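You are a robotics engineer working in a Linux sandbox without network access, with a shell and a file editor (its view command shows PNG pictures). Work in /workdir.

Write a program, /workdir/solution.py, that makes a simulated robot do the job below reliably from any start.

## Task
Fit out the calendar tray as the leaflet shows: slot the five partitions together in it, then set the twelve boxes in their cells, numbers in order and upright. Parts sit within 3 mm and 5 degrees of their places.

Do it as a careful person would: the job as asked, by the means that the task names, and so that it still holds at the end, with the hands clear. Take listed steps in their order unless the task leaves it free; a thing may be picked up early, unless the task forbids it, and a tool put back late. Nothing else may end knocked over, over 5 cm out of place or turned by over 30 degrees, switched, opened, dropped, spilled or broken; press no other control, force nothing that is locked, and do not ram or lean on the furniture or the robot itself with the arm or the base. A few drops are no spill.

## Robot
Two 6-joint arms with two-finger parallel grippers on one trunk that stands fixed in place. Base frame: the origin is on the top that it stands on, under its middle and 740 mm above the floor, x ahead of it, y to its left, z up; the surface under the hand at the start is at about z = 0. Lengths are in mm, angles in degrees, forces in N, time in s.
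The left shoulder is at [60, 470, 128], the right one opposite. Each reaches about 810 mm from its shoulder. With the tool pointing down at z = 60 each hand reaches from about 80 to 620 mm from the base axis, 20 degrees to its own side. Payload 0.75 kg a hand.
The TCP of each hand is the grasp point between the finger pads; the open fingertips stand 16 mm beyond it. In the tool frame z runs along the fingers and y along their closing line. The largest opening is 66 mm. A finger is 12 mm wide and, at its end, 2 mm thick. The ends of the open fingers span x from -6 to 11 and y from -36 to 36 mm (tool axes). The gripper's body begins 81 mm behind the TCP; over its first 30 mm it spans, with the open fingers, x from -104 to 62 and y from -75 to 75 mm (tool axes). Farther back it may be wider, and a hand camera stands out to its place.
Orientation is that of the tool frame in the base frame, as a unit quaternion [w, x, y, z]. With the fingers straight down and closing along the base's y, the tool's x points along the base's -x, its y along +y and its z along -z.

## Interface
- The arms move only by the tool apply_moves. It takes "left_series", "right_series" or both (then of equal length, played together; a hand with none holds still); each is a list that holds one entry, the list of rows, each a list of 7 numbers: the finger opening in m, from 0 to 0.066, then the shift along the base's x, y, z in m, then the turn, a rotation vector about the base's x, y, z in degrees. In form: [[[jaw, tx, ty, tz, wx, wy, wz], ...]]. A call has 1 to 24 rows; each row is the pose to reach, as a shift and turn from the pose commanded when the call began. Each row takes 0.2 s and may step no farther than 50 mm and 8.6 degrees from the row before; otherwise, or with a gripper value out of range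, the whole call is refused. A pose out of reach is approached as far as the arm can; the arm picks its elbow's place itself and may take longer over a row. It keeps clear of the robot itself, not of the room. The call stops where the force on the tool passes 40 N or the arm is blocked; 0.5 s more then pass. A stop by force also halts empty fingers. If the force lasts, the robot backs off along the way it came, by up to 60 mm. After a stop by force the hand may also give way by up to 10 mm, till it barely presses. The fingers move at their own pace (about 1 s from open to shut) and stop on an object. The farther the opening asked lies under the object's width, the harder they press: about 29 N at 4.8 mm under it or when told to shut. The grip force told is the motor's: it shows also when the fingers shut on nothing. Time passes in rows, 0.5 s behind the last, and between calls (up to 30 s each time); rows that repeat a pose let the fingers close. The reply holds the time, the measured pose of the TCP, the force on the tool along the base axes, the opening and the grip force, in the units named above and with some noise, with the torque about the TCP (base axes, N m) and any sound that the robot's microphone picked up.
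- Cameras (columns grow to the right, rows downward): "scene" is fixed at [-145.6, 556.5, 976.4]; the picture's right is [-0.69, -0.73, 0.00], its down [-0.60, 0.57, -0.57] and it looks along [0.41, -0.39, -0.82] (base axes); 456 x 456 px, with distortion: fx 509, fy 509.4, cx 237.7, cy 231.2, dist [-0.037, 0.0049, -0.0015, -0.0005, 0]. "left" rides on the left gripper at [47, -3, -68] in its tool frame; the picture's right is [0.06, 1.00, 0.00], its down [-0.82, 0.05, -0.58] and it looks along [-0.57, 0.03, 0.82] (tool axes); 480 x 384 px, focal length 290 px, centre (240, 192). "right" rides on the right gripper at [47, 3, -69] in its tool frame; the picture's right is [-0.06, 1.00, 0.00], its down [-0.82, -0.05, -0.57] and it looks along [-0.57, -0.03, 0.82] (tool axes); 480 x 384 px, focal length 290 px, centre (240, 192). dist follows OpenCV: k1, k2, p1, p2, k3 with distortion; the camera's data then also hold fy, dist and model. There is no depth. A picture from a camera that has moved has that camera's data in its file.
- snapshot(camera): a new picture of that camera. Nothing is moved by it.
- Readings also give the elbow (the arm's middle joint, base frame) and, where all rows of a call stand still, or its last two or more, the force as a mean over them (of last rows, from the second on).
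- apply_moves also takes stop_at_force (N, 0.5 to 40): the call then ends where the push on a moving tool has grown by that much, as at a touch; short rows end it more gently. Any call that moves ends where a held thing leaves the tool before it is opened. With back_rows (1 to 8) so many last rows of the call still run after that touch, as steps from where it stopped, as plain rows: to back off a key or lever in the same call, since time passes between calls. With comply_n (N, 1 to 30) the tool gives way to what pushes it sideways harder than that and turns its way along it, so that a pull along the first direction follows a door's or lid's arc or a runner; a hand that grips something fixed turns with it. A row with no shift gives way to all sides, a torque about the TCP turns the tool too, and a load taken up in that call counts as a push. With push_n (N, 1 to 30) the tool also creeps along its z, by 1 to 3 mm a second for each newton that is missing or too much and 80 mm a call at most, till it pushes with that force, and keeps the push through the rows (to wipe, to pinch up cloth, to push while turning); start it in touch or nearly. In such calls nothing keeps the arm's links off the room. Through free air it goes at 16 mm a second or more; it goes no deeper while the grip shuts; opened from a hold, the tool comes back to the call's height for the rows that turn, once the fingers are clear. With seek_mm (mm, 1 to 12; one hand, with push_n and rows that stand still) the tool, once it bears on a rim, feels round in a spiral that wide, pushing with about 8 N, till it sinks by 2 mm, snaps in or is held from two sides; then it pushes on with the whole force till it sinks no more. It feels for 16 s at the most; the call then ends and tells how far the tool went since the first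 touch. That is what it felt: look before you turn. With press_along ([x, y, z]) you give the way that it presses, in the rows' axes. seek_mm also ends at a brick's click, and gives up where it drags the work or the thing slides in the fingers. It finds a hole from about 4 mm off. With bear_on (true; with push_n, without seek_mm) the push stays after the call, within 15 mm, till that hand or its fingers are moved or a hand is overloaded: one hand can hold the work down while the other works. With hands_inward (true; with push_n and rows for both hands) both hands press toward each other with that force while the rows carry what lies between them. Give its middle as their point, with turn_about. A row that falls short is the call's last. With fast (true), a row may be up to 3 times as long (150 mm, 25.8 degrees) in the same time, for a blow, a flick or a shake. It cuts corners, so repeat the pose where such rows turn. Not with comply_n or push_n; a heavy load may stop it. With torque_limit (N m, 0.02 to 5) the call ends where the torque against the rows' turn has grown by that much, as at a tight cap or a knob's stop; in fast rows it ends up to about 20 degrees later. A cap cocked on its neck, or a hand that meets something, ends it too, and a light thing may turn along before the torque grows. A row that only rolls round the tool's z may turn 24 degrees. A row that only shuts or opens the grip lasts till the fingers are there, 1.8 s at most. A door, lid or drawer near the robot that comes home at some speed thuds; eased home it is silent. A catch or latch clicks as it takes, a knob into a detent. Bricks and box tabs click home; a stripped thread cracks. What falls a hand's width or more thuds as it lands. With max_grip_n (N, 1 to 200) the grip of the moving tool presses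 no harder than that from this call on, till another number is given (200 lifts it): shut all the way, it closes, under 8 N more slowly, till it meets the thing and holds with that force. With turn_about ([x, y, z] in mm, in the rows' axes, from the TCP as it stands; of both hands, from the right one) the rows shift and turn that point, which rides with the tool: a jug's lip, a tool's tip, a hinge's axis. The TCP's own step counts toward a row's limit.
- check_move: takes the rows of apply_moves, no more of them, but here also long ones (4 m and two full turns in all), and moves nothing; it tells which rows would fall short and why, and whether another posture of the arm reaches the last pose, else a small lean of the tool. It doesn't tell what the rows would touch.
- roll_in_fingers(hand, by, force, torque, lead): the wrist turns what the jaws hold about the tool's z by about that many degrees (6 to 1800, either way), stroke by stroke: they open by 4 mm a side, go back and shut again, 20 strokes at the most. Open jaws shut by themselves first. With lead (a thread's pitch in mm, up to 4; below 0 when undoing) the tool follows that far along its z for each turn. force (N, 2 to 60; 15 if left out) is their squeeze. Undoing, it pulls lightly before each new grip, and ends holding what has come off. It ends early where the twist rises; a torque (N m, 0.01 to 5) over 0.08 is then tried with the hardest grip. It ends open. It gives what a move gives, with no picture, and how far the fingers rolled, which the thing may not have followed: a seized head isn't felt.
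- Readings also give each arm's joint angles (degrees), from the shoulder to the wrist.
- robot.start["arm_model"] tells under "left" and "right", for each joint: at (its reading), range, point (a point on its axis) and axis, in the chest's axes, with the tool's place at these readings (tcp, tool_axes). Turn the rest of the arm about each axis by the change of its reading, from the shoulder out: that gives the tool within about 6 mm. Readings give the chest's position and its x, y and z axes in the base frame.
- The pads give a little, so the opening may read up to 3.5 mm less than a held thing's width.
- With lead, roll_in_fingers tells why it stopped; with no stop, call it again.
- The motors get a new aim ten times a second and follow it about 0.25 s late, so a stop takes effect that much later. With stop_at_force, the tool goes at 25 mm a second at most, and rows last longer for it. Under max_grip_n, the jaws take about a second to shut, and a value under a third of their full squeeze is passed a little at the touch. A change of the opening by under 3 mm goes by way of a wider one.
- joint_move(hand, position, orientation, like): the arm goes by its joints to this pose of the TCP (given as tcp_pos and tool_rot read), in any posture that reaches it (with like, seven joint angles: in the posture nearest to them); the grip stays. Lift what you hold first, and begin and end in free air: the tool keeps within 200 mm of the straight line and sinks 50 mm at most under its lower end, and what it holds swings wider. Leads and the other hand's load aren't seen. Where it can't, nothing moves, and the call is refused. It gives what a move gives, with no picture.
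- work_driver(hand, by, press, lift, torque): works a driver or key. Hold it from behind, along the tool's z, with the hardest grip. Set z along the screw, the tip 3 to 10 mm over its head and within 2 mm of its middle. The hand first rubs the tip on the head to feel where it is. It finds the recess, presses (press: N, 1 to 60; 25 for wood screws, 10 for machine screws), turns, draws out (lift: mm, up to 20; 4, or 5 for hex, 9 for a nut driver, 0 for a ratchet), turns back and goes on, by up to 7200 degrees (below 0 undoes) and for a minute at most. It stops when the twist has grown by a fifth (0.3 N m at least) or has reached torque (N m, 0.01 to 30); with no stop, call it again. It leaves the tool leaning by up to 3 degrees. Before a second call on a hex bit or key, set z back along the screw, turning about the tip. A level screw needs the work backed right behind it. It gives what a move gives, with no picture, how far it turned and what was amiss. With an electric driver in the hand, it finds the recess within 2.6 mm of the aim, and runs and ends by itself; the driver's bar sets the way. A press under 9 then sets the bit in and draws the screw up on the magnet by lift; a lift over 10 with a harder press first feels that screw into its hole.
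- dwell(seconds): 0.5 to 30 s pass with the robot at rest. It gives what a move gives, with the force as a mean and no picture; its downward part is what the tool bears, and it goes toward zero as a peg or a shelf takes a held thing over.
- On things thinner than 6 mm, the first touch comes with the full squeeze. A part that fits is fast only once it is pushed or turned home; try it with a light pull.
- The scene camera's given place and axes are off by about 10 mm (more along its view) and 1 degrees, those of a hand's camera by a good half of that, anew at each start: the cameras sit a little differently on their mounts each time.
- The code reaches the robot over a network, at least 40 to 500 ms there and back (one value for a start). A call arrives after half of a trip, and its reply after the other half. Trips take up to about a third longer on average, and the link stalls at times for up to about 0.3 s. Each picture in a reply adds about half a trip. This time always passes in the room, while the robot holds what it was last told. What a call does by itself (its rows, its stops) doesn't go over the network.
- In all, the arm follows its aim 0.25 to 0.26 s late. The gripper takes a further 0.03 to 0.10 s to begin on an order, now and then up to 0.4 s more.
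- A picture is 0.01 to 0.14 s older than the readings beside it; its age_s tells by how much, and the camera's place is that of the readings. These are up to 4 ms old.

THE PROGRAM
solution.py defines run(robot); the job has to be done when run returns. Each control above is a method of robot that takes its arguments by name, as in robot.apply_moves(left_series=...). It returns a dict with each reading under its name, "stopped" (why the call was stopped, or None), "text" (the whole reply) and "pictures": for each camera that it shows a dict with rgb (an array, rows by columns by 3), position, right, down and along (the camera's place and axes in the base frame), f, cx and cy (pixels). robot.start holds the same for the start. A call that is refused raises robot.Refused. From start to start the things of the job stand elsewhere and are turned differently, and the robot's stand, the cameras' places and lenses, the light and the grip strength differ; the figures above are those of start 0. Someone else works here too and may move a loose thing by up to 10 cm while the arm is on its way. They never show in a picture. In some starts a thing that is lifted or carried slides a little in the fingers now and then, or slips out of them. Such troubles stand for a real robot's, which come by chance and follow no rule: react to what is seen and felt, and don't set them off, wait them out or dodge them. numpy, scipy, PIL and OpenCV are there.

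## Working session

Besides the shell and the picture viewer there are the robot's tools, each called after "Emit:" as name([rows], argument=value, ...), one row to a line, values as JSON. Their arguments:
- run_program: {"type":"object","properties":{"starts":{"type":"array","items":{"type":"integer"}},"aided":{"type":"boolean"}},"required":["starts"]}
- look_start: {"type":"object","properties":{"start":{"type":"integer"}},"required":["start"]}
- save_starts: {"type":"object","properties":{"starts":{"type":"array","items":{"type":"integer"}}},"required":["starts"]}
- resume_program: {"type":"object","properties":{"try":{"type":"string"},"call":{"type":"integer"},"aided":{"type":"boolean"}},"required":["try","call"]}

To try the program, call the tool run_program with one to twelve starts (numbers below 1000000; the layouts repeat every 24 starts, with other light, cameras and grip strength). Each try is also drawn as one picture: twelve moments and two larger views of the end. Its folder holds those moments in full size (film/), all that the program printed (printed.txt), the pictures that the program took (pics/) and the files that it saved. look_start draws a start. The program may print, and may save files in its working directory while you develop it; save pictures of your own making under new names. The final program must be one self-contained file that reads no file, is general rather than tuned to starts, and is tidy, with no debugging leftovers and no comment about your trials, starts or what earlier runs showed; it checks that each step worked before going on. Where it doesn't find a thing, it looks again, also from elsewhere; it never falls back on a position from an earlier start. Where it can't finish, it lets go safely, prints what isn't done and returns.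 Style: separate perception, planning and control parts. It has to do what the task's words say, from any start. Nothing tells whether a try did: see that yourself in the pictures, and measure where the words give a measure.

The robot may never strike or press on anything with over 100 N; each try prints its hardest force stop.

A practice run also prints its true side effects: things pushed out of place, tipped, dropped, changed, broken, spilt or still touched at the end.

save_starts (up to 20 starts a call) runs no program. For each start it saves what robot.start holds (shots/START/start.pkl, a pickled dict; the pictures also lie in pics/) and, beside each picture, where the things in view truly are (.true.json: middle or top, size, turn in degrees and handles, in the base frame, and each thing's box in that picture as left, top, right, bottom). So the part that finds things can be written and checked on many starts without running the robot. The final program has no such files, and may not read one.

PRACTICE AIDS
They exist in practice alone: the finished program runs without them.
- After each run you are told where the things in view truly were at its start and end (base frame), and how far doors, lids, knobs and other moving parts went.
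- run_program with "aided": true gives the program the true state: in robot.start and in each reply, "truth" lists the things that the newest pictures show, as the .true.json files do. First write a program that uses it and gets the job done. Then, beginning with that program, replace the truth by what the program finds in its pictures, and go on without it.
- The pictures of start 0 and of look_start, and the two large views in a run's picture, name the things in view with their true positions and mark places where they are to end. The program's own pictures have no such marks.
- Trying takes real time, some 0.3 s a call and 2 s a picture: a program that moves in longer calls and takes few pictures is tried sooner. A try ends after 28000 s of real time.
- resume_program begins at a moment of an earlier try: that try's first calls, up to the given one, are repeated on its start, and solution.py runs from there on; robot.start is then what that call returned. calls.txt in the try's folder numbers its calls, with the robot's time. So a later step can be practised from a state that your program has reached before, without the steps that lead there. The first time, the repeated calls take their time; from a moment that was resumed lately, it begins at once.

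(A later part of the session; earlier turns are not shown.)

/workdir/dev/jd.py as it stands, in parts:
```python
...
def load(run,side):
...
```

```bash
cd /workdir; cat src/g_planning.py src/h_control.py
```

```text
# =====================================================================================
# Planning: grips, routes and viewpoints
# =====================================================================================

PINCH = np.array([3.0, 0.0, 9.0])
TRAVEL_HEIGHT, WRIST_TO_LOAD = 82.0, 220.0
CLUTTER_HEIGHT = FLOOR + KNOB_TOP
ROW_SHIFT, ROW_TURN = 42.0, 7.5

Grips = namedtuple("Grips", "hands costs")
Move = namedtuple("Move", "arm grip target seat")


def open_for(kind):
    """The opening with which the fingers come and go."""
    return 18.0 if kind.colour == GREY else 32.0


def grips_of(kind):
    """The hand's poses in a part's frame: on a box's knob, or on a partition's upper edge."""
    leans = range(-30, 31, 5)
    if kind.colour == GREY:
        spots = (-45, -30, -15, 15, 30, 45) if kind is LONG else (-50, -6, 0, 6, 50)
        options = [(x, 0, CARD_HEIGHT - (13 if kind is SHORT and abs(x) > 20 else 17), yaw, lean)
                   for x in spots for yaw in (0, 180) for lean in leans]
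    else:
        options = [(0, KNOB_AT, KNOB_TOP - 5.5 + abs(lean) / 25, yaw, lean) for yaw in range(0, 360, 10) for lean in leans]
    return Grips(np.array([hand_pose(*option) @ pose(-PINCH) for option in options]),
                 np.array([(x / 40) ** 2 + ((lean + 5) / 15) ** 2 for x, _, _, _, lean in options]))


def edge_points(shape, spacing):
    edges = np.concatenate([solid.edges for solid in shape])
    return np.concatenate([np.linspace(a, b, 2 + int(np.linalg.norm(b - a) / spacing))[:-1] for a, b in edges])


def in_rows(way):
    """Cuts a way, given as a function of the shares done, into steps that fit a row each."""
    trial = way(np.linspace(0, 1, 7))
    steps = np.array([difference(a, b) for a, b in zip(trial, trial[1:])]).reshape(-1, 2, 3)
    count = math.ceil(len(steps) * np.max(np.linalg.norm(steps, axis=2) / (ROW_SHIFT, ROW_TURN)) + 1e-6)
    return way(np.arange(1, count + 1) / count)


def straight(start, goal, pace=ROW_SHIFT):
    """The rows from one pose to another, `pace` mm long at most and with turns to match."""
    change = difference(start, goal)
    limits = pace, min(ROW_TURN, pace / 3)
    count = max(1, math.ceil(np.max(np.linalg.norm(change.reshape(2, 3), axis=1) / limits)))
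    return [displaced(start, change * (i + 1) / count) for i in range(count)]


def entry_path(kind, target, toward):
    """A part's poses on its way into the tray, the first just over it and the last well inside.

    It goes in with one end or corner first, a little short of the wall. The wrist alone then
    swings it to that wall, so that the wall and not the aim decides where the rest comes down.
    """
    box = kind.colour != GREY
    way = np.sign(apply(inverse(target), toward)) * (1, box, 0)
    lip, rise, first, short_by, lean_on = (CARD_HEIGHT, 4, 1.5, 1.0, 1.5) if box else (RIM - FLOOR, 10, 3, 1.0, 1.2)
    tilt = np.cross((0, 0, 1), way * rise / kind.size) / RAD
    swung = tilt - np.cross((0, 0, 1), way * (short_by + lean_on) / WRIST_TO_LOAD) / RAD
    stages = [(-short_by, -6, tilt), (-short_by, first, tilt), (lean_on, first + 2, swung), (lean_on, 12, swung),
              (0, 14, np.zeros(3))]
    return [target @ pose(way * along + (0, 0, lip - depth)) @ turned_about(way * kind.size / 2, turn)
            for along, depth, turn in stages]


class Obstacles:
    """The faces of many convex solids, to measure how far points keep from them."""

    def __init__(self, bodies):
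        solids = [(body.pose, solid) for body in bodies for solid in body.shape]
        self.normals = np.concatenate([solid.normals @ placed[:3, :3].T for placed, solid in solids])
        self.offsets = np.concatenate([solid.offsets + solid.normals @ placed[:3, :3].T @ placed[:3, 3]
                                       for placed, solid in solids])
        self.starts = np.cumsum([0] + [len(solid.offsets) for _, solid in solids[:-1]])

    def distance(self, points):
        return np.maximum.reduceat(points @ self.normals.T - self.offsets, self.starts, axis=1).min()


class Planner:
    """Chooses how the arms take, carry and watch the parts. All poses are true ones."""

    BODY_POINTS = edge_points(GRIPPER_BODY, 30)

    def __init__(self, arms, world):
        self.arms, self.world = arms, world
        self.grips = {kind: grips_of(kind) for kind in (LONG, SHORT, *BOXES)}

    def _slack(self, arm, hands):
        return arm.kinematics.slack(self.world.calibration.joints(arm.side, hands))

    def _obstacles(self, arm, beside=None, hands=()):
        """All that an arm must keep clear of, save one part; `hands` are poses of the other hand."""
        bodies = [body for body in self.world.bodies() if body not in (beside, arm.load)]
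        gripper = GRIPPER_BODY + finger_shape(WIDEST)
        return Obstacles(bodies + self.world.surroundings() + [Frame(hand, gripper) for hand in hands])

    def _room(self, arm, hand, points, obstacles):
        """How far the given points of the hand, and with a margin the bulk of the arm, keep clear."""
        body = apply(hand, self.BODY_POINTS)
        forearm = np.linspace(*arm.kinematics.joint_places(arm.kinematics.solve(hand))[1:], 6)
        return min(obstacles.distance(apply(hand, points)), obstacles.distance(body) - 8,
                   body[:, 2].min() - CLUTTER_HEIGHT - 8, obstacles.distance(forearm) - 50)

    def _costs(self, arm, kind, places):
        """For each of these places of a part and each grip, how awkward it is; infinite if out of reach."""
        grips = self.grips[kind]
        hands = np.asarray(places)[:, None] @ grips.hands
        slack = np.minimum(self._slack(arm, hands), self._slack(arm, raised(hands, TRAVEL_HEIGHT)))
        return np.where(slack > 3, grips.costs / 2 + 2 * np.exp(-slack / 8), np.inf)

    def _leg(self, part, start, target):
        """The best cost, arm and grip that take a part from one place to another; None if there is none."""
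        costs = np.array([self._costs(arm, part.kind, [start, target]).sum(0) for arm in self.arms])
        fingers = edge_points(finger_shape(open_for(part.kind)), 5)
        obstacles = self._obstacles(self.arms[0], beside=part)
        for side, index in zip(*np.unravel_index(np.argsort(costs, axis=None), costs.shape)):
            arm, grip = self.arms[side], self.grips[part.kind].hands[index]
            if np.isinf(costs[side, index]):
                break
            if all(self._room(arm, place @ grip, fingers, obstacles) > 2.5 for place in (start, target)):
                return costs[side, index], arm, grip
        return None

    def _stopovers(self, part, seat):
        """Where a part may wait for a new grip: a partition in free grooves, a box on the bare table."""
        if not part.is_box:
            return [(self.world.place_of(other), other) for other in self.world.free_seats()
                    if other.kind is part.kind and other is not seat and other is not part.seat]
        return [(flat_pose(x, y, 0, yaw), None) for x, y in self.world.bare_spots(part) for yaw in range(0, 360, 30)]

    def next_move(self, part, seat):
        """Takes a part to its seat if one easy grip does it, or else to a stopover; None if nothing does."""
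        target = self.world.place_of(seat)
        direct = self._leg(part, part.pose, target)
        best, bar = (Move(*direct[1:], target, seat), direct[0] - 3) if direct else (None, np.inf)
        stopovers = self._stopovers(part, seat) if bar > 0 else []
        if stopovers:
            places = [part.pose, target] + [place for place, _ in stopovers]
            costs = np.array([self._costs(arm, part.kind, places) for arm in self.arms])
            totals = sum((costs[:, end, None] + costs[:, 2:]).min((0, 2)) for end in (0, 1))
            totals += [np.linalg.norm(place[:2, 3] - target[:2, 3]) / 1000 for place, _ in stopovers]
            for index in np.argsort(totals)[:40]:
                if totals[index] >= bar:
                    break
                place, groove = stopovers[index]
                first, second = self._leg(part, part.pose, place), self._leg(part, place, target)
                if first and second and first[0] + second[0] < bar:
                    return Move(*first[1:], place, groove)
        return best

    def awkwardness(self, part):
        return min(self._costs(arm, part.kind, [part.pose]).min() for arm in self.arms)

    def entry(self, arm, target, attempt):
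        """The load's way into the tray; the end that leads changes from one attempt to the next."""
        shoulder = arm.kinematics.shoulder
        paths = [entry_path(arm.load.kind, target, toward) for toward in (shoulder, 2 * target[:3, 3] - shoulder)]
        paths = [path for path in paths if self._slack(arm, raised(path[0] @ arm.grip, 40)) > 1] or paths[:1]
        return paths[attempt % len(paths)]

    def _carried_points(self, arm):
        points = edge_points(finger_shape(arm.opening), 12)
        if arm.load:
            points = np.vstack([points, apply(inverse(arm.grip), edge_points(arm.load.shape[:1], 20)),
                                apply(inverse(arm.grip), edge_points(arm.load.shape, 300))])
        return points

    def aloft(self, arm, hand, height=TRAVEL_HEIGHT):
        """The pose lifted, if need be, till the fingers and their load are at this height."""
        return raised(hand, max(0, height - apply(hand, self._carried_points(arm))[:, 2].min()))

    def route(self, arm, goal):
        """The rows that lift the hand, take it over everything and lower it to the goal; None if blocked."""
        kinematics, start, points = arm.kinematics, self.world.hand(arm), self._carried_points(arm)
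        obstacles = self._obstacles(arm, hands=[self.world.hand(other) for other in self.arms if other is not arm])
        for extra, by_hub in itertools.product((0, 30, 70), (False, True)):
            first, last = (self.aloft(arm, hand, TRAVEL_HEIGHT + extra) for hand in (start, raised(goal, 10)))
            corners = [first, *(self._at_hub(arm, hand) for hand in (first, last) if by_hub), last]
            if np.isnan(kinematics.solve(np.array(corners))).any():
                continue
            over = [hand for a, b in zip(corners, corners[1:])
                    for hand in in_rows(lambda shares: kinematics.sweep(a, b, shares))]
            needed = min(12, *(self._room(arm, hand, points, obstacles) - 2 for hand in (first, last)))
            if (self._slack(arm, np.array(over)).min() > min(0, self._slack(arm, start)) - 1
                    and all(self._room(arm, hand, points, obstacles) > max(needed, 0) for hand in over)):
                return straight(start, first) + over + straight(last, goal)
        return None

    @staticmethod
    def _at_hub(arm, hand):
        """The hand as it is turned on the wrist, drawn back to the open space before the shoulder."""
        joints = arm.kinematics.solve(hand)
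        hub = arm.kinematics.forward(np.array([35, 0, 85, *joints[3:]]))
        return raised(hub, max(hand[2, 3], 170) - hub[2, 3])

    def viewpoint(self, arm, point, options, hands=()):
        """The first of the options (bearing, slope, distance) from which an open hand can look at a point."""
        obstacles, fingers = self._obstacles(arm, hands=hands), edge_points(finger_shape(WIDEST), 12)
        for bearing, slope, distance in options:
            turn = hand_pose(0, 0, 0, bearing, 72 - slope)[:3, :3]
            camera = point - distance * rotation((0, 0, bearing)) @ rotation((0, slope, 0))[:, 0]
            hand = pose(camera - turn @ arm.mount[:3, 3], turn)
            if (self._slack(arm, hand) > 8 and self.aloft(arm, hand)[2, 3] == hand[2, 3]
                    and self._room(arm, hand, fingers, obstacles) > 25):
                yield hand


# =====================================================================================
# Control
# =====================================================================================

class Trouble(Exception):
    """A step didn't work."""


def tool_pose(reply, side):
    w, x, y, z = reply[f"{side}_tool_rot"]
    return pose(reply[f"{side}_tcp_pos"], Rotation.from_quat([x, y, z, w]).as_matrix())


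def camera_pose(picture):
    axes = np.array([picture["right"], picture["down"], picture["along"]]).T
    return pose(picture["position"], Rotation.from_matrix(axes).as_matrix())


class Arm:
    """One arm: what it reads, where it is meant to be, what it was told for that, and what it holds."""

    def __init__(self, side, start):
        self.side, self.sign = side, 1 if side == "right" else -1
        self.kinematics = Kinematics(start["arm_model"][side], start["chest position"])
        self.read, self.opening = tool_pose(start, side), start[f"{side}_opening"]
        self.given_mount = inverse(self.read) @ camera_pose(start["pictures"][side])
        self.mount, self.tint = self.given_mount, 0
        self.jaw, self.heading, self.bias = WIDEST, np.zeros(6), np.zeros(6)
        self.load = self.grip = None
        self.resume()

    @property
    def joints(self):
        return self.kinematics.solve(self.read)

    @property
    def holds(self):
        """Whether the shut fingers stand as far apart as they do on the load."""
        return self.load is not None and abs(self.opening - (12.5 if self.load.is_box else 2.6)) < 1.8

    def posed(self, x, y, z, yaw, lean):
        """A pose that is given for the right hand, mirrored for the left one."""
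        return hand_pose(x, y * self.sign, z, yaw * self.sign, lean)

    def resume(self):
        """Goes on from where the arm stands, when its last command isn't known."""
        self.meant = self.read
        self.told = self.command_for(self.read)

    def command_for(self, goal):
        """The command under which the arm moves on to a pose, in spite of its joints' sag and friction."""
        joints = self.kinematics.solve(goal)
        change = joints - self.kinematics.solve(self.meant)
        self.meant, self.heading = goal, np.where(np.abs(change) > 0.03, np.sign(change), self.heading)
        lever = math.sin(RAD * (joints[1] + self.kinematics.crank)) + math.sin(RAD * (joints[1] + joints[2]))
        sag = np.array([0, 0.9 * lever - 0.1, 0.33, 0, 0.05, 0])
        play = np.array([0.1, 0.23 + 0.6 * lever, 0.45, 0.12, 0.18, 0.15])
        return displaced(self.kinematics.forward(joints - sag + play * self.heading), self.bias)

    def learn_bias(self, gain):
        """Takes up a share of the miss that the arm shows in free air."""
        miss = gain * difference(self.read, self.meant)
        self.bias, self.meant = self.bias + miss, displaced(self.meant, -miss)

    def row(self, command):
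        change = difference(self.told, command)
        return [self.jaw / 1000, *(change[:3] / 1000).tolist(), *change[3:].tolist()]


class Driver:
    """Moves the arms and takes the pictures."""

    ROWS_A_CALL = 20
    BLOCKED_LAG = 7.0

    def __init__(self, robot, world):
        self.robot, self.world = robot, world

    def snapshot(self, arm):
        picture = self.robot.snapshot(camera=arm.side)["pictures"][arm.side]
        arm.read = camera_pose(picture) @ inverse(arm.given_mount)
        return picture

    def look(self, arm):
        return self.world.view(arm, self.snapshot(arm))

    def _play(self, paths):
        """Runs arms through poses in terms of their readings."""
        commands = {}
        for arm, path in paths.items():
            corners = [arm.told, *(arm.command_for(goal) for goal in path + path[-1:])]
            commands[arm] = [row for a, b in zip(corners, corners[1:]) for row in straight(a, b)]
        count = max(len(rows) for rows in commands.values())
        for first in range(0, count, self.ROWS_A_CALL):
            series = {}
            for arm, rows in commands.items():
                rows = (rows + rows[-1:] * count)[first:min(first + self.ROWS_A_CALL, count)]
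                series[f"{arm.side}_series"], arm.told = [[arm.row(row) for row in rows]], rows[-1]
            reply = self.robot.apply_moves(**series)
            for arm in self.world.arms:
                arm.read, arm.opening = tool_pose(reply, arm.side), reply[f"{arm.side}_opening"]
            if reply["stopped"]:
                for arm in paths:
                    arm.resume()
                raise Trouble(f"the move was stopped: {reply['stopped']}")

    def _reading_for(self, arm, hand):
        return arm.kinematics.forward(self.world.calibration.joints(arm.side, hand))

    def meant(self, arm):
        """The true pose that the hand is meant to have."""
        return self.world.calibration.hand(arm.side, arm.kinematics.solve(arm.meant))

    def travel(self, routes):
        """Takes arms through free air along routes of true poses."""
        self._play({arm: [self._reading_for(arm, hand) for hand in route] for arm, route in routes.items()})
        for arm in routes:
            arm.learn_bias(0.8)

    def glide(self, arm, hands, pace=3.0):
        """Takes a hand through true poses by `pace` mm a row; it may bear on things."""
        corners = [arm.meant, *(self._reading_for(arm, hand) for hand in hands)]
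        self._play({arm: [row for a, b in zip(corners, corners[1:]) for row in straight(a, b, pace)]})

    def lower(self, arm, hand, heights):
        """Comes straight down over a true pose through these heights, as long as nothing is in the way."""
        for height in heights:
            self.glide(arm, [raised(hand, height)])
            self.check_lag(arm)

    def home_in(self, arm, hand, heights):
        """Comes down over a true pose in free air and corrects its aim at these heights.

        Each step ends straight down, so that the joints' friction is the same as on the way ahead.
        """
        for height in heights:
            self.glide(arm, [raised(hand, height + 5), raised(hand, height)])
            self.check_lag(arm)
            arm.learn_bias(0.5)

    def check_lag(self, arm):
        if arm.read[2, 3] - arm.meant[2, 3] > self.BLOCKED_LAG:
            raise Trouble("something is in the way")

    def lift(self, arm, height):
        """Goes straight up from where the hand stands, slowly at first."""
        hand, arm.meant = self.world.hand(arm), arm.read
        self.glide(arm, [raised(hand, min(height, 10))])
        if height > 10:
            self.glide(arm, [raised(hand, height)], pace=6)

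    def set_jaw(self, arm, opening):
        """Opens or shuts the fingers with the joints at ease."""
        arm.jaw, arm.heading = opening, np.zeros(6)
        self._play({arm: [arm.meant] * 2})
```

```bash
cd /workdir; cat src/i_job.py; cat dev/hooks.py dev/full.py dev/wrap.py dev/mk.sh
```

```text
# =====================================================================================
# The job
# =====================================================================================

# Poses (x, y, z, yaw, lean) of the right hand.
REST = (250, -350, 240, 0, 0)
SURVEY = [(300, -190, 280, -165, -20), (340, -170, 280, 150, -20), (220, -270, 280, 100, -20),
          (380, -270, 280, 70, -10), (380, -390, 280, 30, -10), (360, -510, 280, -10, -15), (260, -350, 280, -95, -15)]


class Job:
    TRIES_A_SEAT, TRIES_AN_ENTRY = 8, 6

    def __init__(self, robot):
        self.arms = [Arm(side, robot.start) for side in ("left", "right")]
        self.world = World(self.arms)
        self.planner, self.driver = Planner(self.arms, self.world), Driver(robot, self.world)

    # ---- Getting about and looking

    def other(self, arm):
        return self.arms[1 - self.arms.index(arm)]

    def go(self, goals):
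        routes = {arm: self.planner.route(arm, goal) for arm, goal in goals.items()}
        if not all(routes.values()):
            raise Trouble("there is no free way")
        self.driver.travel(routes)

    def rest(self, *arms):
        goals = {arm: arm.posed(*REST) for arm in arms}
        goals = {arm: goal for arm, goal in goals.items() if np.linalg.norm(difference(arm.read, goal)[:3]) > 40}
        if goals:
            self.go(goals)

    def aim_camera(self, arm, point, options, hands=()):
        """Takes a hand to the first of these viewpoints that it can get to; tells whether there was one."""
        arm.jaw = WIDEST
        for hand in itertools.islice(self.planner.viewpoint(arm, point, options, hands), 5):
            route = self.planner.route(arm, hand)
            if route:
                self.driver.travel({arm: route})
                return True
        return False

    def look_at(self, point, options):
        """A view of a point by the nearer hand that can take one."""
        for arm in sorted(self.arms, key=lambda arm: np.linalg.norm(point - arm.kinematics.shoulder)):
            if not arm.load:
                if not self.other(arm).load:
                    self.rest(self.other(arm))
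                if self.aim_camera(arm, point, options):
                    return self.driver.look(arm)
        raise Trouble("there is no place to look from")

    def scan(self, turn):
        """Views of the whole table, with the hands turned by so many degrees from their usual way."""
        views = []
        for x, y, z, yaw, lean in SURVEY:
            routes = {arm: self.planner.route(arm, arm.posed(x, y, z, yaw + turn, lean)) for arm in self.arms}
            routes = {arm: route for arm, route in routes.items() if route}
            if routes:
                self.driver.travel(routes)
                views += [self.driver.look(arm) for arm in routes]
        self.rest(*self.arms)
        return views

    def survey(self):
        """Finds the cameras' true places, the tray, the arms' errors, the leaflet and the parts."""
        self.rest(*self.arms)
        views = self.scan(0)
        for arm in self.arms:
            own = [view for view in views if view.side == arm.side]
            arm.mount, arm.tint = locate_camera(own, arm.mount), table_tint(own)
            for view in own:
                view.mount, view.tint = arm.mount, arm.tint
                view.cover_fingers(WIDEST)
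        if not self.world.find_tray(views) and not self.world.find_tray(self.scan(20)):
            raise Trouble("the tray isn't to be seen")
        for arm in self.arms:
            for bearing, distance in ((40, 290), (90, 250), (130, 270), (0, 220)):
                options = [(arm.sign * (bearing + aside), slope, distance)
                           for aside in (0, 15, -15) for slope in (60, 50, 70)]
                if self.aim_camera(arm, self.world.tray.pose[:3, 3], options):
                    self.world.calibrate(self.driver.look(arm))
            self.rest(arm)
        self.world.calibration.anchor()
        self.world.refresh(views)
        self.world.find_leaflet(views)
        self.world.update(views)

    def find(self, kind):
        """A loose part of this kind that has just been seen from close by."""
        for attempt in range(6):
            known = [part for part in self.world.loose(kind) if self.planner.awkwardness(part) < np.inf]
            if known:
                part = min(known, key=self.planner.awkwardness)
                turns = np.roll((90, -90, 60, -60, 120, -120, 30, -30, 150, -150, 0, 180), -2 * attempt)
                view = self.look_at(part.middle, [(yaw_of(part.pose) + turn, slope, distance)
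                                                  for distance in (230, 290) for turn in turns for slope in (55, 65, 45)])
                if self.world.recognise(view, part) and part.kind is kind:
                    return part
            else:
                self.world.update(self.scan(15 * (-1) ** attempt))
        raise Trouble(f"no {kind.name} is to be seen")

    # ---- Handling

    def pick(self, part, move):
        arm, driver = move.arm, self.driver
        self.rest(self.other(arm))
        arm.jaw, believed = WIDEST, part.pose
        self.go({arm: self.planner.aloft(arm, part.pose @ move.grip)})
        if not self.world.refine(driver.look(arm), part) or np.abs(step_between(believed, part.pose)).max() > 12:
            raise Trouble("it isn't where it was")
        arm.jaw, hand = open_for(part.kind), part.pose @ move.grip
        driver.home_in(arm, hand, (28, 17, 7) if part.is_box else (40, 29))
        driver.lower(arm, hand, (0,) if part.is_box else (14, 0))
        driver.set_jaw(arm, 0)
        arm.load, arm.grip, part.seat = part, inverse(part.pose) @ self.world.hand(arm), None
        self.check_grip(arm)
        driver.lift(arm, 36)
        self.check_grip(arm)

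    @staticmethod
    def check_grip(arm):
        if not arm.holds:
            raise Trouble("it isn't in the fingers")

    def sight(self, arm, watchers, leeway):
        """Measures the load against the tray, and with that its place in the hand."""
        self.check_grip(arm)
        if not self.world.track(arm, [self.driver.look(each) for each in (arm, *watchers)], leeway):
            raise Trouble("it can't be made out in the hand")

    def post_watcher(self, arm, target):
        """Puts the other hand where it sees the load from the side, which the holding hand doesn't."""
        options = [(yaw_of(target) + turn, slope, distance) for distance in (240, 280, 320) for slope in (45, 35)
                   for turn in (60, -60, 120, -120, 45, -45, 135, -135, 30, -30, 150, -150)]
        hands = [raised(target @ arm.grip, height) for height in (0, 40, 80)]
        posted = self.aim_camera(self.other(arm), apply(target, (0, 0, 45)), options, hands)
        return [self.other(arm)] if posted else []

    def insert(self, arm, watchers, target, attempt):
        """One try at bringing the load into its place in the tray."""
        driver, path = self.driver, self.planner.entry(arm, target, attempt)
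        driver.home_in(arm, path[0] @ arm.grip, (20,))
        self.sight(arm, watchers, leeway=3)
        driver.home_in(arm, path[0] @ arm.grip, (10, 0))
        driver.glide(arm, [placed @ arm.grip for placed in path[1:]], pace=2)
        driver.check_lag(arm)
        driver.lower(arm, target @ arm.grip, (8, -1))
        self.sight(arm, watchers, leeway=2)
        if not sits_at(arm.load.pose, target):
            raise Trouble("it hasn't gone home")

    def set_down(self, arm, target):
        """Stands a box on the table."""
        self.driver.home_in(arm, target @ arm.grip, (55,))
        self.sight(arm, [], leeway=3)
        self.driver.home_in(arm, target @ arm.grip, (35, 12))
        self.driver.lower(arm, target @ arm.grip, (-2,))

    def place(self, move):
        arm, part, target = move.arm, move.arm.load, move.target
        above = target if move.seat is None else raised(self.planner.entry(arm, target, 0)[0], 30)
        self.go({arm: self.planner.aloft(arm, above @ arm.grip)})
        if move.seat is None:
            self.set_down(arm, target)
        else:
            watchers = self.post_watcher(arm, target)
            for attempt in range(self.TRIES_AN_ENTRY):
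                try:
                    self.insert(arm, watchers, target, attempt)
                    break
                except Trouble:
                    if not arm.holds or attempt + 1 == self.TRIES_AN_ENTRY:
                        raise
                    self.driver.lift(arm, (target @ arm.grip)[2, 3] + 70 - self.world.hand(arm)[2, 3])
        part.pose, part.seat = target, move.seat
        self.let_go(arm)

    def let_go(self, arm):
        self.driver.set_jaw(arm, open_for(arm.load.kind))
        arm.load = None
        self.driver.lift(arm, 36)

    def recover(self):
        """Frees the hands after a trouble."""
        for arm in self.arms:
            if arm.load and arm.holds:
                raise SystemExit("holding")
            if arm.load:
                self.let_go(arm)

    def fill(self, seat):
        part = self.find(seat.kind)
        while part.seat is not seat:
            move = self.planner.next_move(part, seat)
            if move is None:
                raise Trouble("no hand can take it there")
            self.pick(part, move)
            self.place(move)

    def run(self):
        self.survey()
        self.work()

    def work(self):
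        tries = Counter()
        while True:
            seats = [seat for seat in self.world.free_seats() if tries[seat] < self.TRIES_A_SEAT]
            if not seats:
                break
            tries[seats[0]] += 1
            try:
                self.fill(seats[0])
            except Trouble as trouble:
                print(f"{seats[0].kind.name}: {trouble}")
                self.recover()
        self.rest(*self.arms)
import builtins
def show(name,views,fit=None,bodies=()):
    sheet(name+'.png',[draw(v,fit.samples if fit else (),bodies,scale=2) for v in views],min(len(views),2))
ST={'r':None,'stat':Counter()}
def N(): return ST['r'].n
def hook(cls,name):
    def deco(f):
        old=getattr(cls,name); setattr(cls,name,lambda s,*a,**k: f(old,s,*a,**k))
    return deco
@hook(Driver,'_play')
def _(old,s,paths,**kw):
    try: return old(s,paths,**kw)
    finally:
        for a in paths: say(f'   [{N()}] {a.side[0]} at',a.read[:3,3],'miss',difference(a.meant,a.read),'F',np.round(s.robot.last[a.side+'_force']).astype(int),a.opening,*(['rel',step_between(ST['t'],s.world.hand(a)@inverse(a.grip))] if a.load and ST.get('t') is not None else []))
@hook(World,'_fit_load')
def _(old,s,arm,views,leeway):
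    g0=arm.grip; f=old(s,arm,views,leeway); p=arm.load
    say(f'  [{N()}] follow',leeway,np.array([f.agreement(b,v) for v in views for b in (p,s.tray)]).ravel(),'slid',step_between(inverse(g0),inverse(views[0].carrier.pose)@p.pose),'rel',step_between(ST['t'],p.pose) if ST.get('t') is not None else '')
    if not all(f.confirms(b,v,.55 if b is p else .4) for b in (p,s.tray) for v in views) or ST.get('pics'): show(f'{N()}follow{leeway}',views,f)
    return f
@hook(World,'refine')
def _(old,s,v,p):
    p0=p.pose; r=old(s,v,p); say(f'  [{N()}] refine',p.kind.name,r,step_between(p0,p.pose))
    if not r or ST.get('pics'): show(f'{N()}refine',[v],None,[p])
    return r
@hook(World,'recognise')
def _(old,s,v,p):
    p0,k=p.pose,p.kind; r=old(s,v,p); say(f'  [{N()}] recognise',k.name,'->',p.kind.name,r,step_between(p0,p.pose))
    if not r or k is not p.kind or ST.get('pics'): show(f'{N()}recognise',[v],None,[p]); ST['stat']['notthere' if not r else 'otherkind' if k is not p.kind else 'pics']+=1
    return r
@hook(World,'update')
def _(old,s,views,doubted=None):
    b=list(s.parts); old(s,views,doubted)
    say(f'  [{N()}] update: gone',[p.kind.name for p in b if p not in s.parts],'new',[(p.kind.name,*np.round(p.pose[:2,3]).astype(int).tolist(),round(yaw_of(p.pose)),round(float(p.agreement),2)) for p in s.parts if p not in b])
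@hook(World,'calibrate')
def _(old,s,v):
    r=old(s,v); say('  calibrate',v.side,r); return r
@hook(Job,'pick')
def _(old,s,part,move):
    ST['t']=None; say(f'== [{N()}]',part.kind.name,move.arm.side,'from',part.pose[:2,3],round(yaw_of(part.pose)),'to',move.target[:2,3],'seat' if move.seat else 'table','grip',move.grip[:3,3],'lean',round(180-tilt_of(move.grip)))
    old(s,part,move)
@hook(Job,'place')
def _(old,s,move):
    ST['t']=move.target; old(s,move); ST['t']=None
@hook(Job,'insert')
def _(old,s,arm,watchers,target,attempt):
    key=('B' if arm.load.is_box else 'P')+str(attempt)
    try: old(s,arm,watchers,target,attempt); ST['stat'][key+'+']+=1
    except Trouble as t: say(f'  [{N()}] INSERT FAILED',t); ST['stat'][key+'-']+=1; raise
@hook(Job,'fill')
def _(old,s,seat):
    try: old(s,seat)
    except Trouble as t: say(f'[{N()}] TROUBLE',seat.kind.name,t); raise
    dump((N(),s),f'ck{SEATS.index(seat)}.pkl')
@hook(Job,'survey')
def _(old,s):
    old(s); say('survey: tray',s.world.tray.pose[:3,3],len(s.world.parts),'parts'); dump((N(),s),'ck_survey.pkl')
def dev_run(robot,body,ck=None):
    r=ST['r']=Spy(robot); t0=time.process_time()
    if ck: r.n,j=undump('/workdir/runs/'+ck,r)
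    else: j=Job(r)
    try: body(j)
    except BaseException: say(traceback.format_exc()); print(traceback.format_exc()[-400:])
    finally:
        r.save(); print('free',len(j.world.free_seats()),'calls',r.n,'cpu',round(time.process_time()-t0),dict(sorted(ST['stat'].items())))
def run(robot): dev_run(robot,lambda j:j.run())


# ---------------- dev wrapper ----------------
import pickle,time,sys,os,io,traceback
np.set_printoptions(linewidth=200,suppress=True,precision=2)
LOG=open('dev.txt','w') if not globals().get('OFFLINE') else sys.stdout
def say(*a): print(*a,file=LOG,flush=True)
def _ids():
    G=globals(); d={id(v):k for k,v in G.items() if isinstance(v,type) and v.__module__==Frame.__module__}
    for k in ('LONG','SHORT','TRAY','LEAFLET'): d[id(G[k])]=k
    for k in ('BOXES','SEATS'):
        for i,v in enumerate(G[k]): d[id(v)]=f'{k}[{i}]'
    return d
def dump(obj,name):
    ids=_ids()
    class P(pickle.Pickler):
        def persistent_id(s,o): return 'ROBOT' if isinstance(o,Spy) else ids.get(id(o))
    with open(name,'wb') as f: P(f).dump(obj)
def undump(name,robot=None):
    class U(pickle.Unpickler):
        def persistent_load(s,k): return robot if k=='ROBOT' else eval(k)
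    return U(open(name,'rb')).load()
class Spy:
    def __init__(s,robot,n=0): s.r=robot; s.start=robot.start; s.Refused=robot.Refused; s.log=[('start',{},robot.start)]; s.n=n; s.truth={}; s.last=robot.start
    def __getattr__(s,name):
        def call(**kw):
            s.n+=1; rep=getattr(s.r,name)(**kw); s.log.append((name,kw,rep))
            if 'time_s' in rep: s.last=rep
            if rep.get('truth'): s.truth=rep['truth']
            if rep.get('stopped'): say(f'   [{s.n}] STOPPED',rep['stopped'])
            t=rep.get('text','')
            for l in t.split('\n'):
                if l and not l.startswith(('time_s','left_','right_','chest','truth','left joints','right joints')) and name!='snapshot': say(f'   [{s.n}] text:',l[:200])
            return rep
        return call
    def save(s): pickle.dump(s.log,open('log.pkl','wb'))
def draw(view, samples=(), bodies=(), scale=2, rot=True):
    im=cv2.resize(view.rgb[:,:,::-1],None,fx=scale,fy=scale,interpolation=cv2.INTER_CUBIC)
    cov=cv2.resize(view.covered,None,fx=scale,fy=scale,interpolation=cv2.INTER_NEAREST)>0
    im[cov]=im[cov]//2+np.array([60,0,60],np.uint8)
    P=lambda p:tuple(np.clip(np.rint(((np.asarray(p)+.5)*scale-.5)*16),-1e6,1e6).astype(int).tolist())
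    for b in bodies:
        for s in b.shape:
            px,d=view.project(apply(b.pose,s.edges))
            for e,dd in zip(px,d):
                if dd.min()>10: cv2.line(im,P(e[0]),P(e[1]),(255,255,0),1,cv2.LINE_AA,4)
    for s in samples:
        if s.view is not view: continue
        px=view.project(apply(s.body.pose,s.points))[0]
        for p,m,c in zip(px,s.matched(),s.crease):
            cv2.circle(im,P(p),20,((255,255,0) if c else (0,255,0)) if m else ((255,0,255) if c else (0,0,255)),-1,cv2.LINE_AA,4)
    return np.ascontiguousarray(im[::-1,::-1]) if rot and im.shape[0]!=im.shape[1] else im
def sheet(name,ims,cols):
    ims=list(ims); h=max(i.shape[0] for i in ims); w=max(i.shape[1] for i in ims)
    ims=[cv2.copyMakeBorder(i,0,h-i.shape[0],0,w-i.shape[1],0) for i in ims]
    while len(ims)%cols: ims.append(np.zeros_like(ims[0]))
    cv2.imwrite(name,np.vstack([np.hstack(ims[i:i+cols]) for i in range(0,len(ims),cols)]))
def label(im,t,y=20):
    cv2.putText(im,t,(5,y),0,.6,(0,0,0),4);cv2.putText(im,t,(5,y),0,.6,(0,255,255),1);return im
#!/bin/bash
cd /workdir; cat src/*.py dev/wrap.py "$@" > solution.py; python -m pyflakes solution.py 2>/dev/null; python -c "import ast;ast.parse(open('solution.py').read())"
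```

```bash
cd /workdir; cat dev/e10.py dev/ins.py dev/off.py dev/ed.py; ls runs; ls runs/017_start3 | head -50; python dev/ins.py 017 -f | cut -c1-230
```

```text
# repeats every insertion with both leading ends
@hook(Job,'insert')
def _(old,s,arm,watchers,target,attempt):
    if attempt==0:
        for k in (0,1,0,1) if not arm.load.is_box else (1,0,1):
            try: old(s,arm,watchers,target,k)
            except Trouble:
                if not arm.holds: raise
            s.driver.lift(arm,(target@arm.grip)[2,3]+70-s.world.hand(arm)[2,3])
    old(s,arm,watchers,target,attempt)
def body(j):
    j.survey()
    for seat in SEATS[:9]:
        for k in range(3):
            try: j.fill(seat); break
            except Trouble: j.recover()
def run(robot): dev_run(robot,body)
# one line per insertion: entry pose, pose after the entry path, at the end, and the second sight
import re,sys,glob,numpy as np
np.set_printoptions(linewidth=200,suppress=True,precision=1)
only='-f' in sys.argv
for d in sorted(glob.glob('/workdir/runs/'+sys.argv[1]+'*')):
    T=open(d+'/dev.txt').read().split('\n'); name=''
    V=lambda l,k:np.array(re.search(k+r' \[([^]]*)\]',l).group(1).split(),float)
    for i,l in enumerate(T):
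        if l.startswith('=='): name=' '.join(l.split()[2:5])
        if 'follow 3 ' in l:
            seq=[]
            for m in T[i+1:]:
                if 'follow 3 ' in m or m.startswith('=='): break
                seq.append(m)
                if 'FAILED' in m: break
            rel=[m for m in seq if m.startswith('   [') and 'rel [' in m]; fail=[m for m in seq if 'FAILED' in m]; s2=[m for m in seq if 'follow 2 ' in m]
            if len(rel)<3 or (only and not fail): continue
            rel=[m for k,m in enumerate(rel) if k+1==len(rel) or True]
            f=lambda m:'%5.1f%5.1f%5.1f r%5.1f%5.1f%5.1f'%tuple(V(m,'rel'))
            print(d[-2:],re.search(r'\[(\d+)\]',l).group(1),name[:1]+name.split()[1][:2]+name.split()[2][0],'|',f(rel[1]),'|',f(rel[2]),'lag%5.1f'%V(rel[2],'miss')[2],'|',('z%5.1f F%3d'%(V(rel[4],'rel')[2],V(rel[4],'F')[2]) if len(rel)>4 else ''),'|',(f(s2[0]) if s2 else ''),fail[0].split('FAILED')[1][:12] if fail else '')
# offline replay: exec(open('dev/off.py').read()); load(run) defines the run's own code or the current one
import pickle,os,sys,glob
os.chdir('/workdir'); OFFLINE=True
class Done(Exception): pass
class Fake:
    class Refused(Exception): pass
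    def __init__(s,run,first=1):
        s.L=pickle.load(open(f'/workdir/runs/{run}/log.pkl','rb')); s.i=first; s.start=s.L[first-1][2]
    def __getattr__(s,name):
        def call(**kw):
            if s.i>=len(s.L): raise Done
            n,k,rep=s.L[s.i]; s.i+=1
            assert n==name,(s.i,n,name); return rep
        return call
def plain():
    "the current sources with the dev helpers but no hooks"
    exec(''.join(open(f).read() for f in sorted(glob.glob('/workdir/src/*.py')))+open('/workdir/dev/wrap.py').read(),globals())
def view_at(L,i,j,opening=66):
    side=L[i][1]['camera']; a=[a for a in j.arms if a.side==side][0]
    pic=L[i][2]['pictures'][side]; a.read=camera_pose(pic)@inverse(a.given_mount); a.opening=opening; return j.world.view(a,pic)
def sub(f,a,b):
    f='/workdir/'+f; s=open(f).read(); assert s.count(a)==1,(f,a,s.count(a)); open(f,'w').write(s.replace(a,b))
def between(f,a,b,new):
    f='/workdir/'+f; s=open(f).read(); i=s.index(a); k=s.index(b,i) if b else len(s); open(f,'w').write(s[:i]+new+s[k:])
002_start1
004_start0
005_start0
006_start1
007_start15
007_start17
007_start19
007_start2
007_start5
007_start8
008_start0
008_start2
009_start0
010_start0
010_start33
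010_start7
011_start0
012_start0
013_start0
013_start2
014_start0
015_start0
015_start3
015_start4
015_start6
016_start0
017_start3
017_start4
017_start6
164follow3.png
164follow7.5.png
168follow3.png
168follow7.5.png
172follow3.png
172follow7.5.png
176follow3.png
176follow7.5.png
180follow3.png
180follow7.5.png
184follow3.png
184follow7.5.png
188follow3.png
188follow7.5.png
192follow3.png
192follow7.5.png
calls.txt
ck0.pkl
ck_survey.pkl
dev.txt
film
film.png
log.pkl
pics
printed.txt
solution.py
t3 154 lpal |  -0.0 -0.8 44.7 r  0.1  2.5 -0.1 |   0.2  0.3 21.4 r  0.2 -0.2  0.1 lag  1.7 | z  7.4 F 18 |   something i
t4 74 lpal |  -0.7  0.3 45.0 r -0.1  2.8  0.0 |   1.6 -0.7 22.3 r  0.1 -0.4 -0.1 lag  2.5 | z 14.0 F 20 |   something i
t4 84 lpal |   1.1 -0.1 44.7 r -0.2 -2.4 -0.0 |  -0.8  0.2 23.7 r -0.3 -0.4 -0.1 lag  3.9 |  |   something i
t4 93 lpal |  -0.8  0.1 46.0 r -0.1  2.5  0.2 |  -0.7  0.6 21.7 r  0.2  0.3  0.0 lag  2.3 | z  4.2 F  8 |   0.8  0.3  4.5 r -0.0 -2.3 -0.0  it hasn't g
t4 105 lpal |   1.2 -0.8 43.2 r -0.2 -2.4 -0.0 |  -0.8  0.7 23.0 r  0.1 -0.2 -0.2 lag  3.4 | z  5.7 F 11 |   1.1  0.3  6.0 r  0.2 -3.2 -0.0  it hasn't g
t4 197 lpal |  -0.2  0.9 44.0 r  0.2 -2.7  0.1 |  -0.5  1.2 26.1 r  0.0 -0.5  0.3 lag  6.3 | z 12.5 F 20 |   something i
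t4 274 spar |   1.0  0.1 42.3 r -0.4 -3.7  0.0 |  -0.3  0.1 21.9 r  0.1 -0.3  0.0 lag  2.0 | z  0.1 F  3 |   0.5  0.3  0.3 r  0.1  0.2 -0.1  something i
t4 439 spar |  -0.6  1.1 45.6 r  0.0  3.5  0.1 |   1.0  1.6 29.9 r  1.0 -0.3 -0.3 lag 10.5 |  |   something i
t4 611 b2l |  -1.0 -0.6 37.9 r -4.9  4.7  0.1 |  -0.7  0.1 19.0 r  0.1 -0.1 -0.2 lag  1.0 | z  1.9 F 10 |   1.0  0.3  2.6 r -0.1  0.8 -0.5  it hasn't g
t4 623 b2l |   1.2  0.3 42.0 r  4.8 -4.3 -0.1 |   0.2  0.0 18.0 r -0.0 -0.2 -0.0 lag -0.1 | z  1.8 F  9 |   0.9  0.3  2.9 r -0.2  1.1 -0.1  it hasn't g
t6 86 lpal |   0.3 -0.1 45.3 r  0.0 -2.8  0.2 |   0.2  0.0 20.0 r  0.1 -0.1  0.0 lag  0.4 | z  4.2 F  5 |  -0.6  0.2  3.8 r  0.2  1.8 -0.1  it hasn't g
t6 110 lpal |   1.1  1.4 48.1 r  0.2 -2.9 -0.0 |   0.4  0.4 22.6 r  0.1 -0.4 -0.1 lag  2.9 | z  4.1 F  5 |  -0.5  0.2  3.9 r  0.1  2.0 -0.0  it hasn't g
t6 243 spar |  -1.4 -0.1 44.1 r  0.0  3.9 -0.2 |   1.3  0.4 23.1 r  0.3 -0.2  0.3 lag  3.6 | z  3.2 F  3 |   0.6  1.1  3.8 r -0.1  0.2 -0.0  it hasn't g
t6 534 b2l |   1.1  0.5 42.8 r  5.0 -4.2  0.0 |   1.6  0.3 19.0 r  0.1 -0.5 -0.1 lag  1.0 | z  1.5 F  6 |   0.2 -0.8  0.7 r -1.4 -1.1 -0.3  something i
t6 661 b4r |   0.0  1.6 44.8 r  5.0  5.3  0.2 |  -0.9  0.3 19.8 r  0.2  0.4 -0.1 lag  1.9 | z  2.0 F  9 |  -1.5 -1.4  1.6 r -0.7  1.9  0.1  it hasn't g
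t6 687 b4r |  -0.8  1.3 44.6 r  5.0  5.5 -0.2 |  -0.4  0.8 19.2 r  0.2  0.1  0.1 lag  1.2 | z  2.5 F  7 |  -1.5 -0.5  1.9 r -0.1  2.0  0.1  it hasn't g
```

View /workdir/start0/pics/000_scene.png

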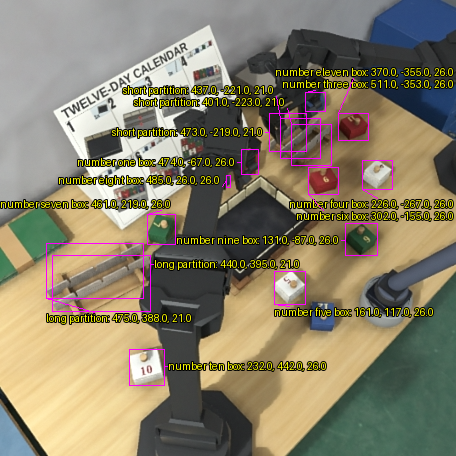

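```bash
cd /workdir; grep -h '^==' runs/017_start*/dev.txt | cut -c1-150 | head -30; python - <<'E'
import re,glob,numpy as np
np.set_printoptions(linewidth=200,suppress=True,precision=1)
for d in sorted(glob.glob('runs/01[457]*')):
    T=open(d+'/dev.txt').read().split('\n'); first=False; out=[]
    for l in T:
        if l.startswith('=='): first=True; nm=l.split()[2]
        if first and 'follow' in l and 'slid' in l:
            first=False; v=np.array(re.search(r'slid \[([^]]*)\]',l).group(1).split(),float)
            out.append(f'{nm[0]}:{np.linalg.norm(v[:3]):.1f}/{np.linalg.norm(v[3:]):.1f}')
    print(d,' '.join(out))
E
cat runs/017_start4/printed.txt | tail -5; python -c "
import json;t=json.load(open('/workdir/dev/truth.json'));print(type(t),len(t)); k=list(t)[0] if isinstance(t,dict) else 0; print(str(t[k])[:1500])"
```

```text
== [47] long partition left from [446.93 340.79] 88 to [351.28  69.83] seat grip [-11.23   0.    23.7 ] lean 5
== [125] long partition left from [481.96 340.43] 88 to [304.29  70.26] seat grip [-11.23   0.    23.7 ] lean 5
== [47] long partition left from [450.19 334.88] 75 to [350.23  16.17] seat grip [-18.77   0.    23.7 ] lean 5
== [133] long partition left from [417.46 345.53] 75 to [303.23  16.55] seat grip [-11.23   0.    23.7 ] lean 5
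== [220] short partition right from [ 444.9  -285.34] 81 to [327.21  75.36] seat grip [-55.23   0.    26.92] lean 15
== [302] short partition right from [ 480.03 -292.31] 81 to [326.73  16.36] seat grip [-3.77  0.   23.7 ] lean 5
== [384] short partition right from [ 516.86 -298.47] 82 to [326.25 -42.64] seat grip [-3.77  0.   23.7 ] lean 5
== [461] box 1 right from [  55.24 -330.58] -40 to [187.34  92.49] table grip [-1.54 13.24 54.24] lean 10
== [482] box 1 left from [187.34  92.49] 120 to [377.4   99.45] seat grip [-0.    5.23 54.4 ] lean 5
== [552] box 2 left from [281.23 229.4 ] 176 to [376.97  45.45] seat grip [-3.77  9.   54.4 ] lean 5
== [582] box 2 left from [290.05 312.36] 173 to [376.97  45.45] seat grip [-3.77  9.   54.4 ] lean 5
== [650] box 3 right from [ 239.3  -249.61] -103 to [376.49 -13.54] seat grip [ 1.29  5.45 54.4 ] lean 5
== [720] box 4 right from [ 258.69 -167.77] 170 to [376.05 -67.54] seat grip [ 0.66  5.28 54.4 ] lean 5
== [47] long partition left from [447.71 281.48] 91 to [344.34 -29.98] seat grip [-18.77   0.    23.7 ] lean 5
== [137] long partition left from [481.2  281.33] 91 to [297.35 -29.74] seat grip [-18.77   0.    23.7 ] lean 5
== [213] short partition right from [ 409.47 -284.57] 98 to [321.14  29.14] seat grip [-3.77  0.   23.7 ] lean 5
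== [293] short partition right from [ 373.85 -288.22] 97 to [320.85 -29.86] seat grip [-3.77  0.   23.7 ] lean 5
== [374] short partition right from [ 337.44 -293.82] 97 to [320.55 -88.86] seat grip [ 3.77  0.   23.7 ] lean 5
== [449] box 1 right from [ 249.19 -297.48] -99 to [371.27  53.38] seat grip [ 5.15  8.09 54.02] lean 15
== [516] box 2 left from [232.78 285.09] 169 to [370.99  -0.62] seat grip [-1.54  4.76 54.24] lean 10
== [564] box 3 right from [475.72 -79.22] 34 to [370.7  -59.62] seat grip [-2.9   5.54 54.24] lean 10
== [634] box 4 right from [ 134.94 -282.97] -101 to [ 370.42 -113.62] seat grip [-3.55  7.71 54.4 ] lean 5
runs/014_start0 
runs/015_start0 l:1.2/0.3
runs/015_start3 l:0.4/0.6
runs/015_start4 l:0.9/0.4 l:0.9/0.4 s:1.8/0.4 s:1.8/0.3 s:0.7/0.3 b:0.4/0.3 b:1.6/1.4 b:1.3/1.5 b:1.3/0.9 b:0.5/0.9 b:1.3/1.1 b:0.6/0.8 b:1.1/0.6 b:0.8/1.1 b:2.2/1.3
runs/015_start6 s:0.5/0.0 s:0.5/0.2 s:1.5/0.2 b:1.2/1.3
runs/017_start3 l:0.6/0.3 l:0.2/0.3
runs/017_start4 l:0.8/0.5 l:1.0/0.3 s:1.3/0.4 s:0.6/0.2 s:0.4/0.3 b:1.1/1.5 b:1.5/0.6 b:2.1/0.8 b:1.5/1.7 b:1.2/0.8
runs/017_start6 l:2.0/0.8 l:1.2/0.3 s:1.7/0.0 s:0.9/0.5 s:1.1/0.1 b:1.1/1.0 b:1.8/0.4 b:1.1/0.9 b:0.9/0.6
free 8 calls 785 cpu 53 {'B0+': 7, 'B0-': 1, 'B1+': 7, 'B1-': 2, 'P0+': 11, 'P0-': 4, 'P1+': 9, 'P1-': 4, 'P2+': 1, 'notthere': 1}
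<class 'dict'> 24
[{'name': 'long partition', 'centre': [440.0, 395.0, 21.0], 'size': [218.0, 3.0, 32.0], 'yaw': -102.0, 'tilt': 0, 'foot_top_z': [5.0, 37.0], 'box': [370, 152, 480, 191]}, {'name': 'long partition', 'centre': [475.0, 388.0, 21.0], 'size': [218.0, 3.0, 32.0], 'yaw': -102.0, 'tilt': 0, 'foot_top_z': [5.0, 37.0]}, {'name': 'short partition', 'centre': [401.0, -223.0, 21.0], 'size': [155.0, 3.0, 32.0], 'yaw': -87.0, 'tilt': 0, 'foot_top_z': [5.0, 37.0]}, {'name': 'short partition', 'centre': [437.0, -221.0, 21.0], 'size': [155.0, 3.0, 32.0], 'yaw': -87.0, 'tilt': 0, 'foot_top_z': [5.0, 37.0]}, {'name': 'short partition', 'centre': [473.0, -219.0, 21.0], 'size': [155.0, 3.0, 32.0], 'yaw': -87.0, 'tilt': 0, 'foot_top_z': [5.0, 37.0]}, {'name': 'number one box', 'centre': [474.0, -67.0, 26.0], 'size': [44.0, 48.0, 51.0], 'yaw': 38.0, 'tilt': 0, 'foot_top_z': [0.0, 51.0]}, {'name': 'number two box', 'centre': [245.0, 292.0, 26.0], 'size': [54.0, 48.0, 51.0], 'yaw': 142.0, 'tilt': 0, 'foot_top_z': [0.0, 51.0], 'box': [404, 0, 432, 5]}, {'name': 'number three box', 'centre': [511.0, -353.0, 26.0], 'size': [54.0, 48.0, 51.0], 'yaw': 52.0, 'tilt': 0, 'foot_top_z': [0.0, 51.0]}, {'name': 'number four box', 'centre': [226.0, -267.0, 26.0], 'size': [44.0, 48.0, 51.0], 'yaw': 1.0, 'tilt': 0, 'foot_top_z': [0.0, 51.0]}, {'name': 'number five box', 'centre': [161.0, 117.0, 26.0], 'size': [44.0, 42.0, 51.0], 'yaw': 85.0, 'tilt': 0, 'foot_top_z': [0.0, 51.0]}, {'name': 'number six box', 'centre':
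```

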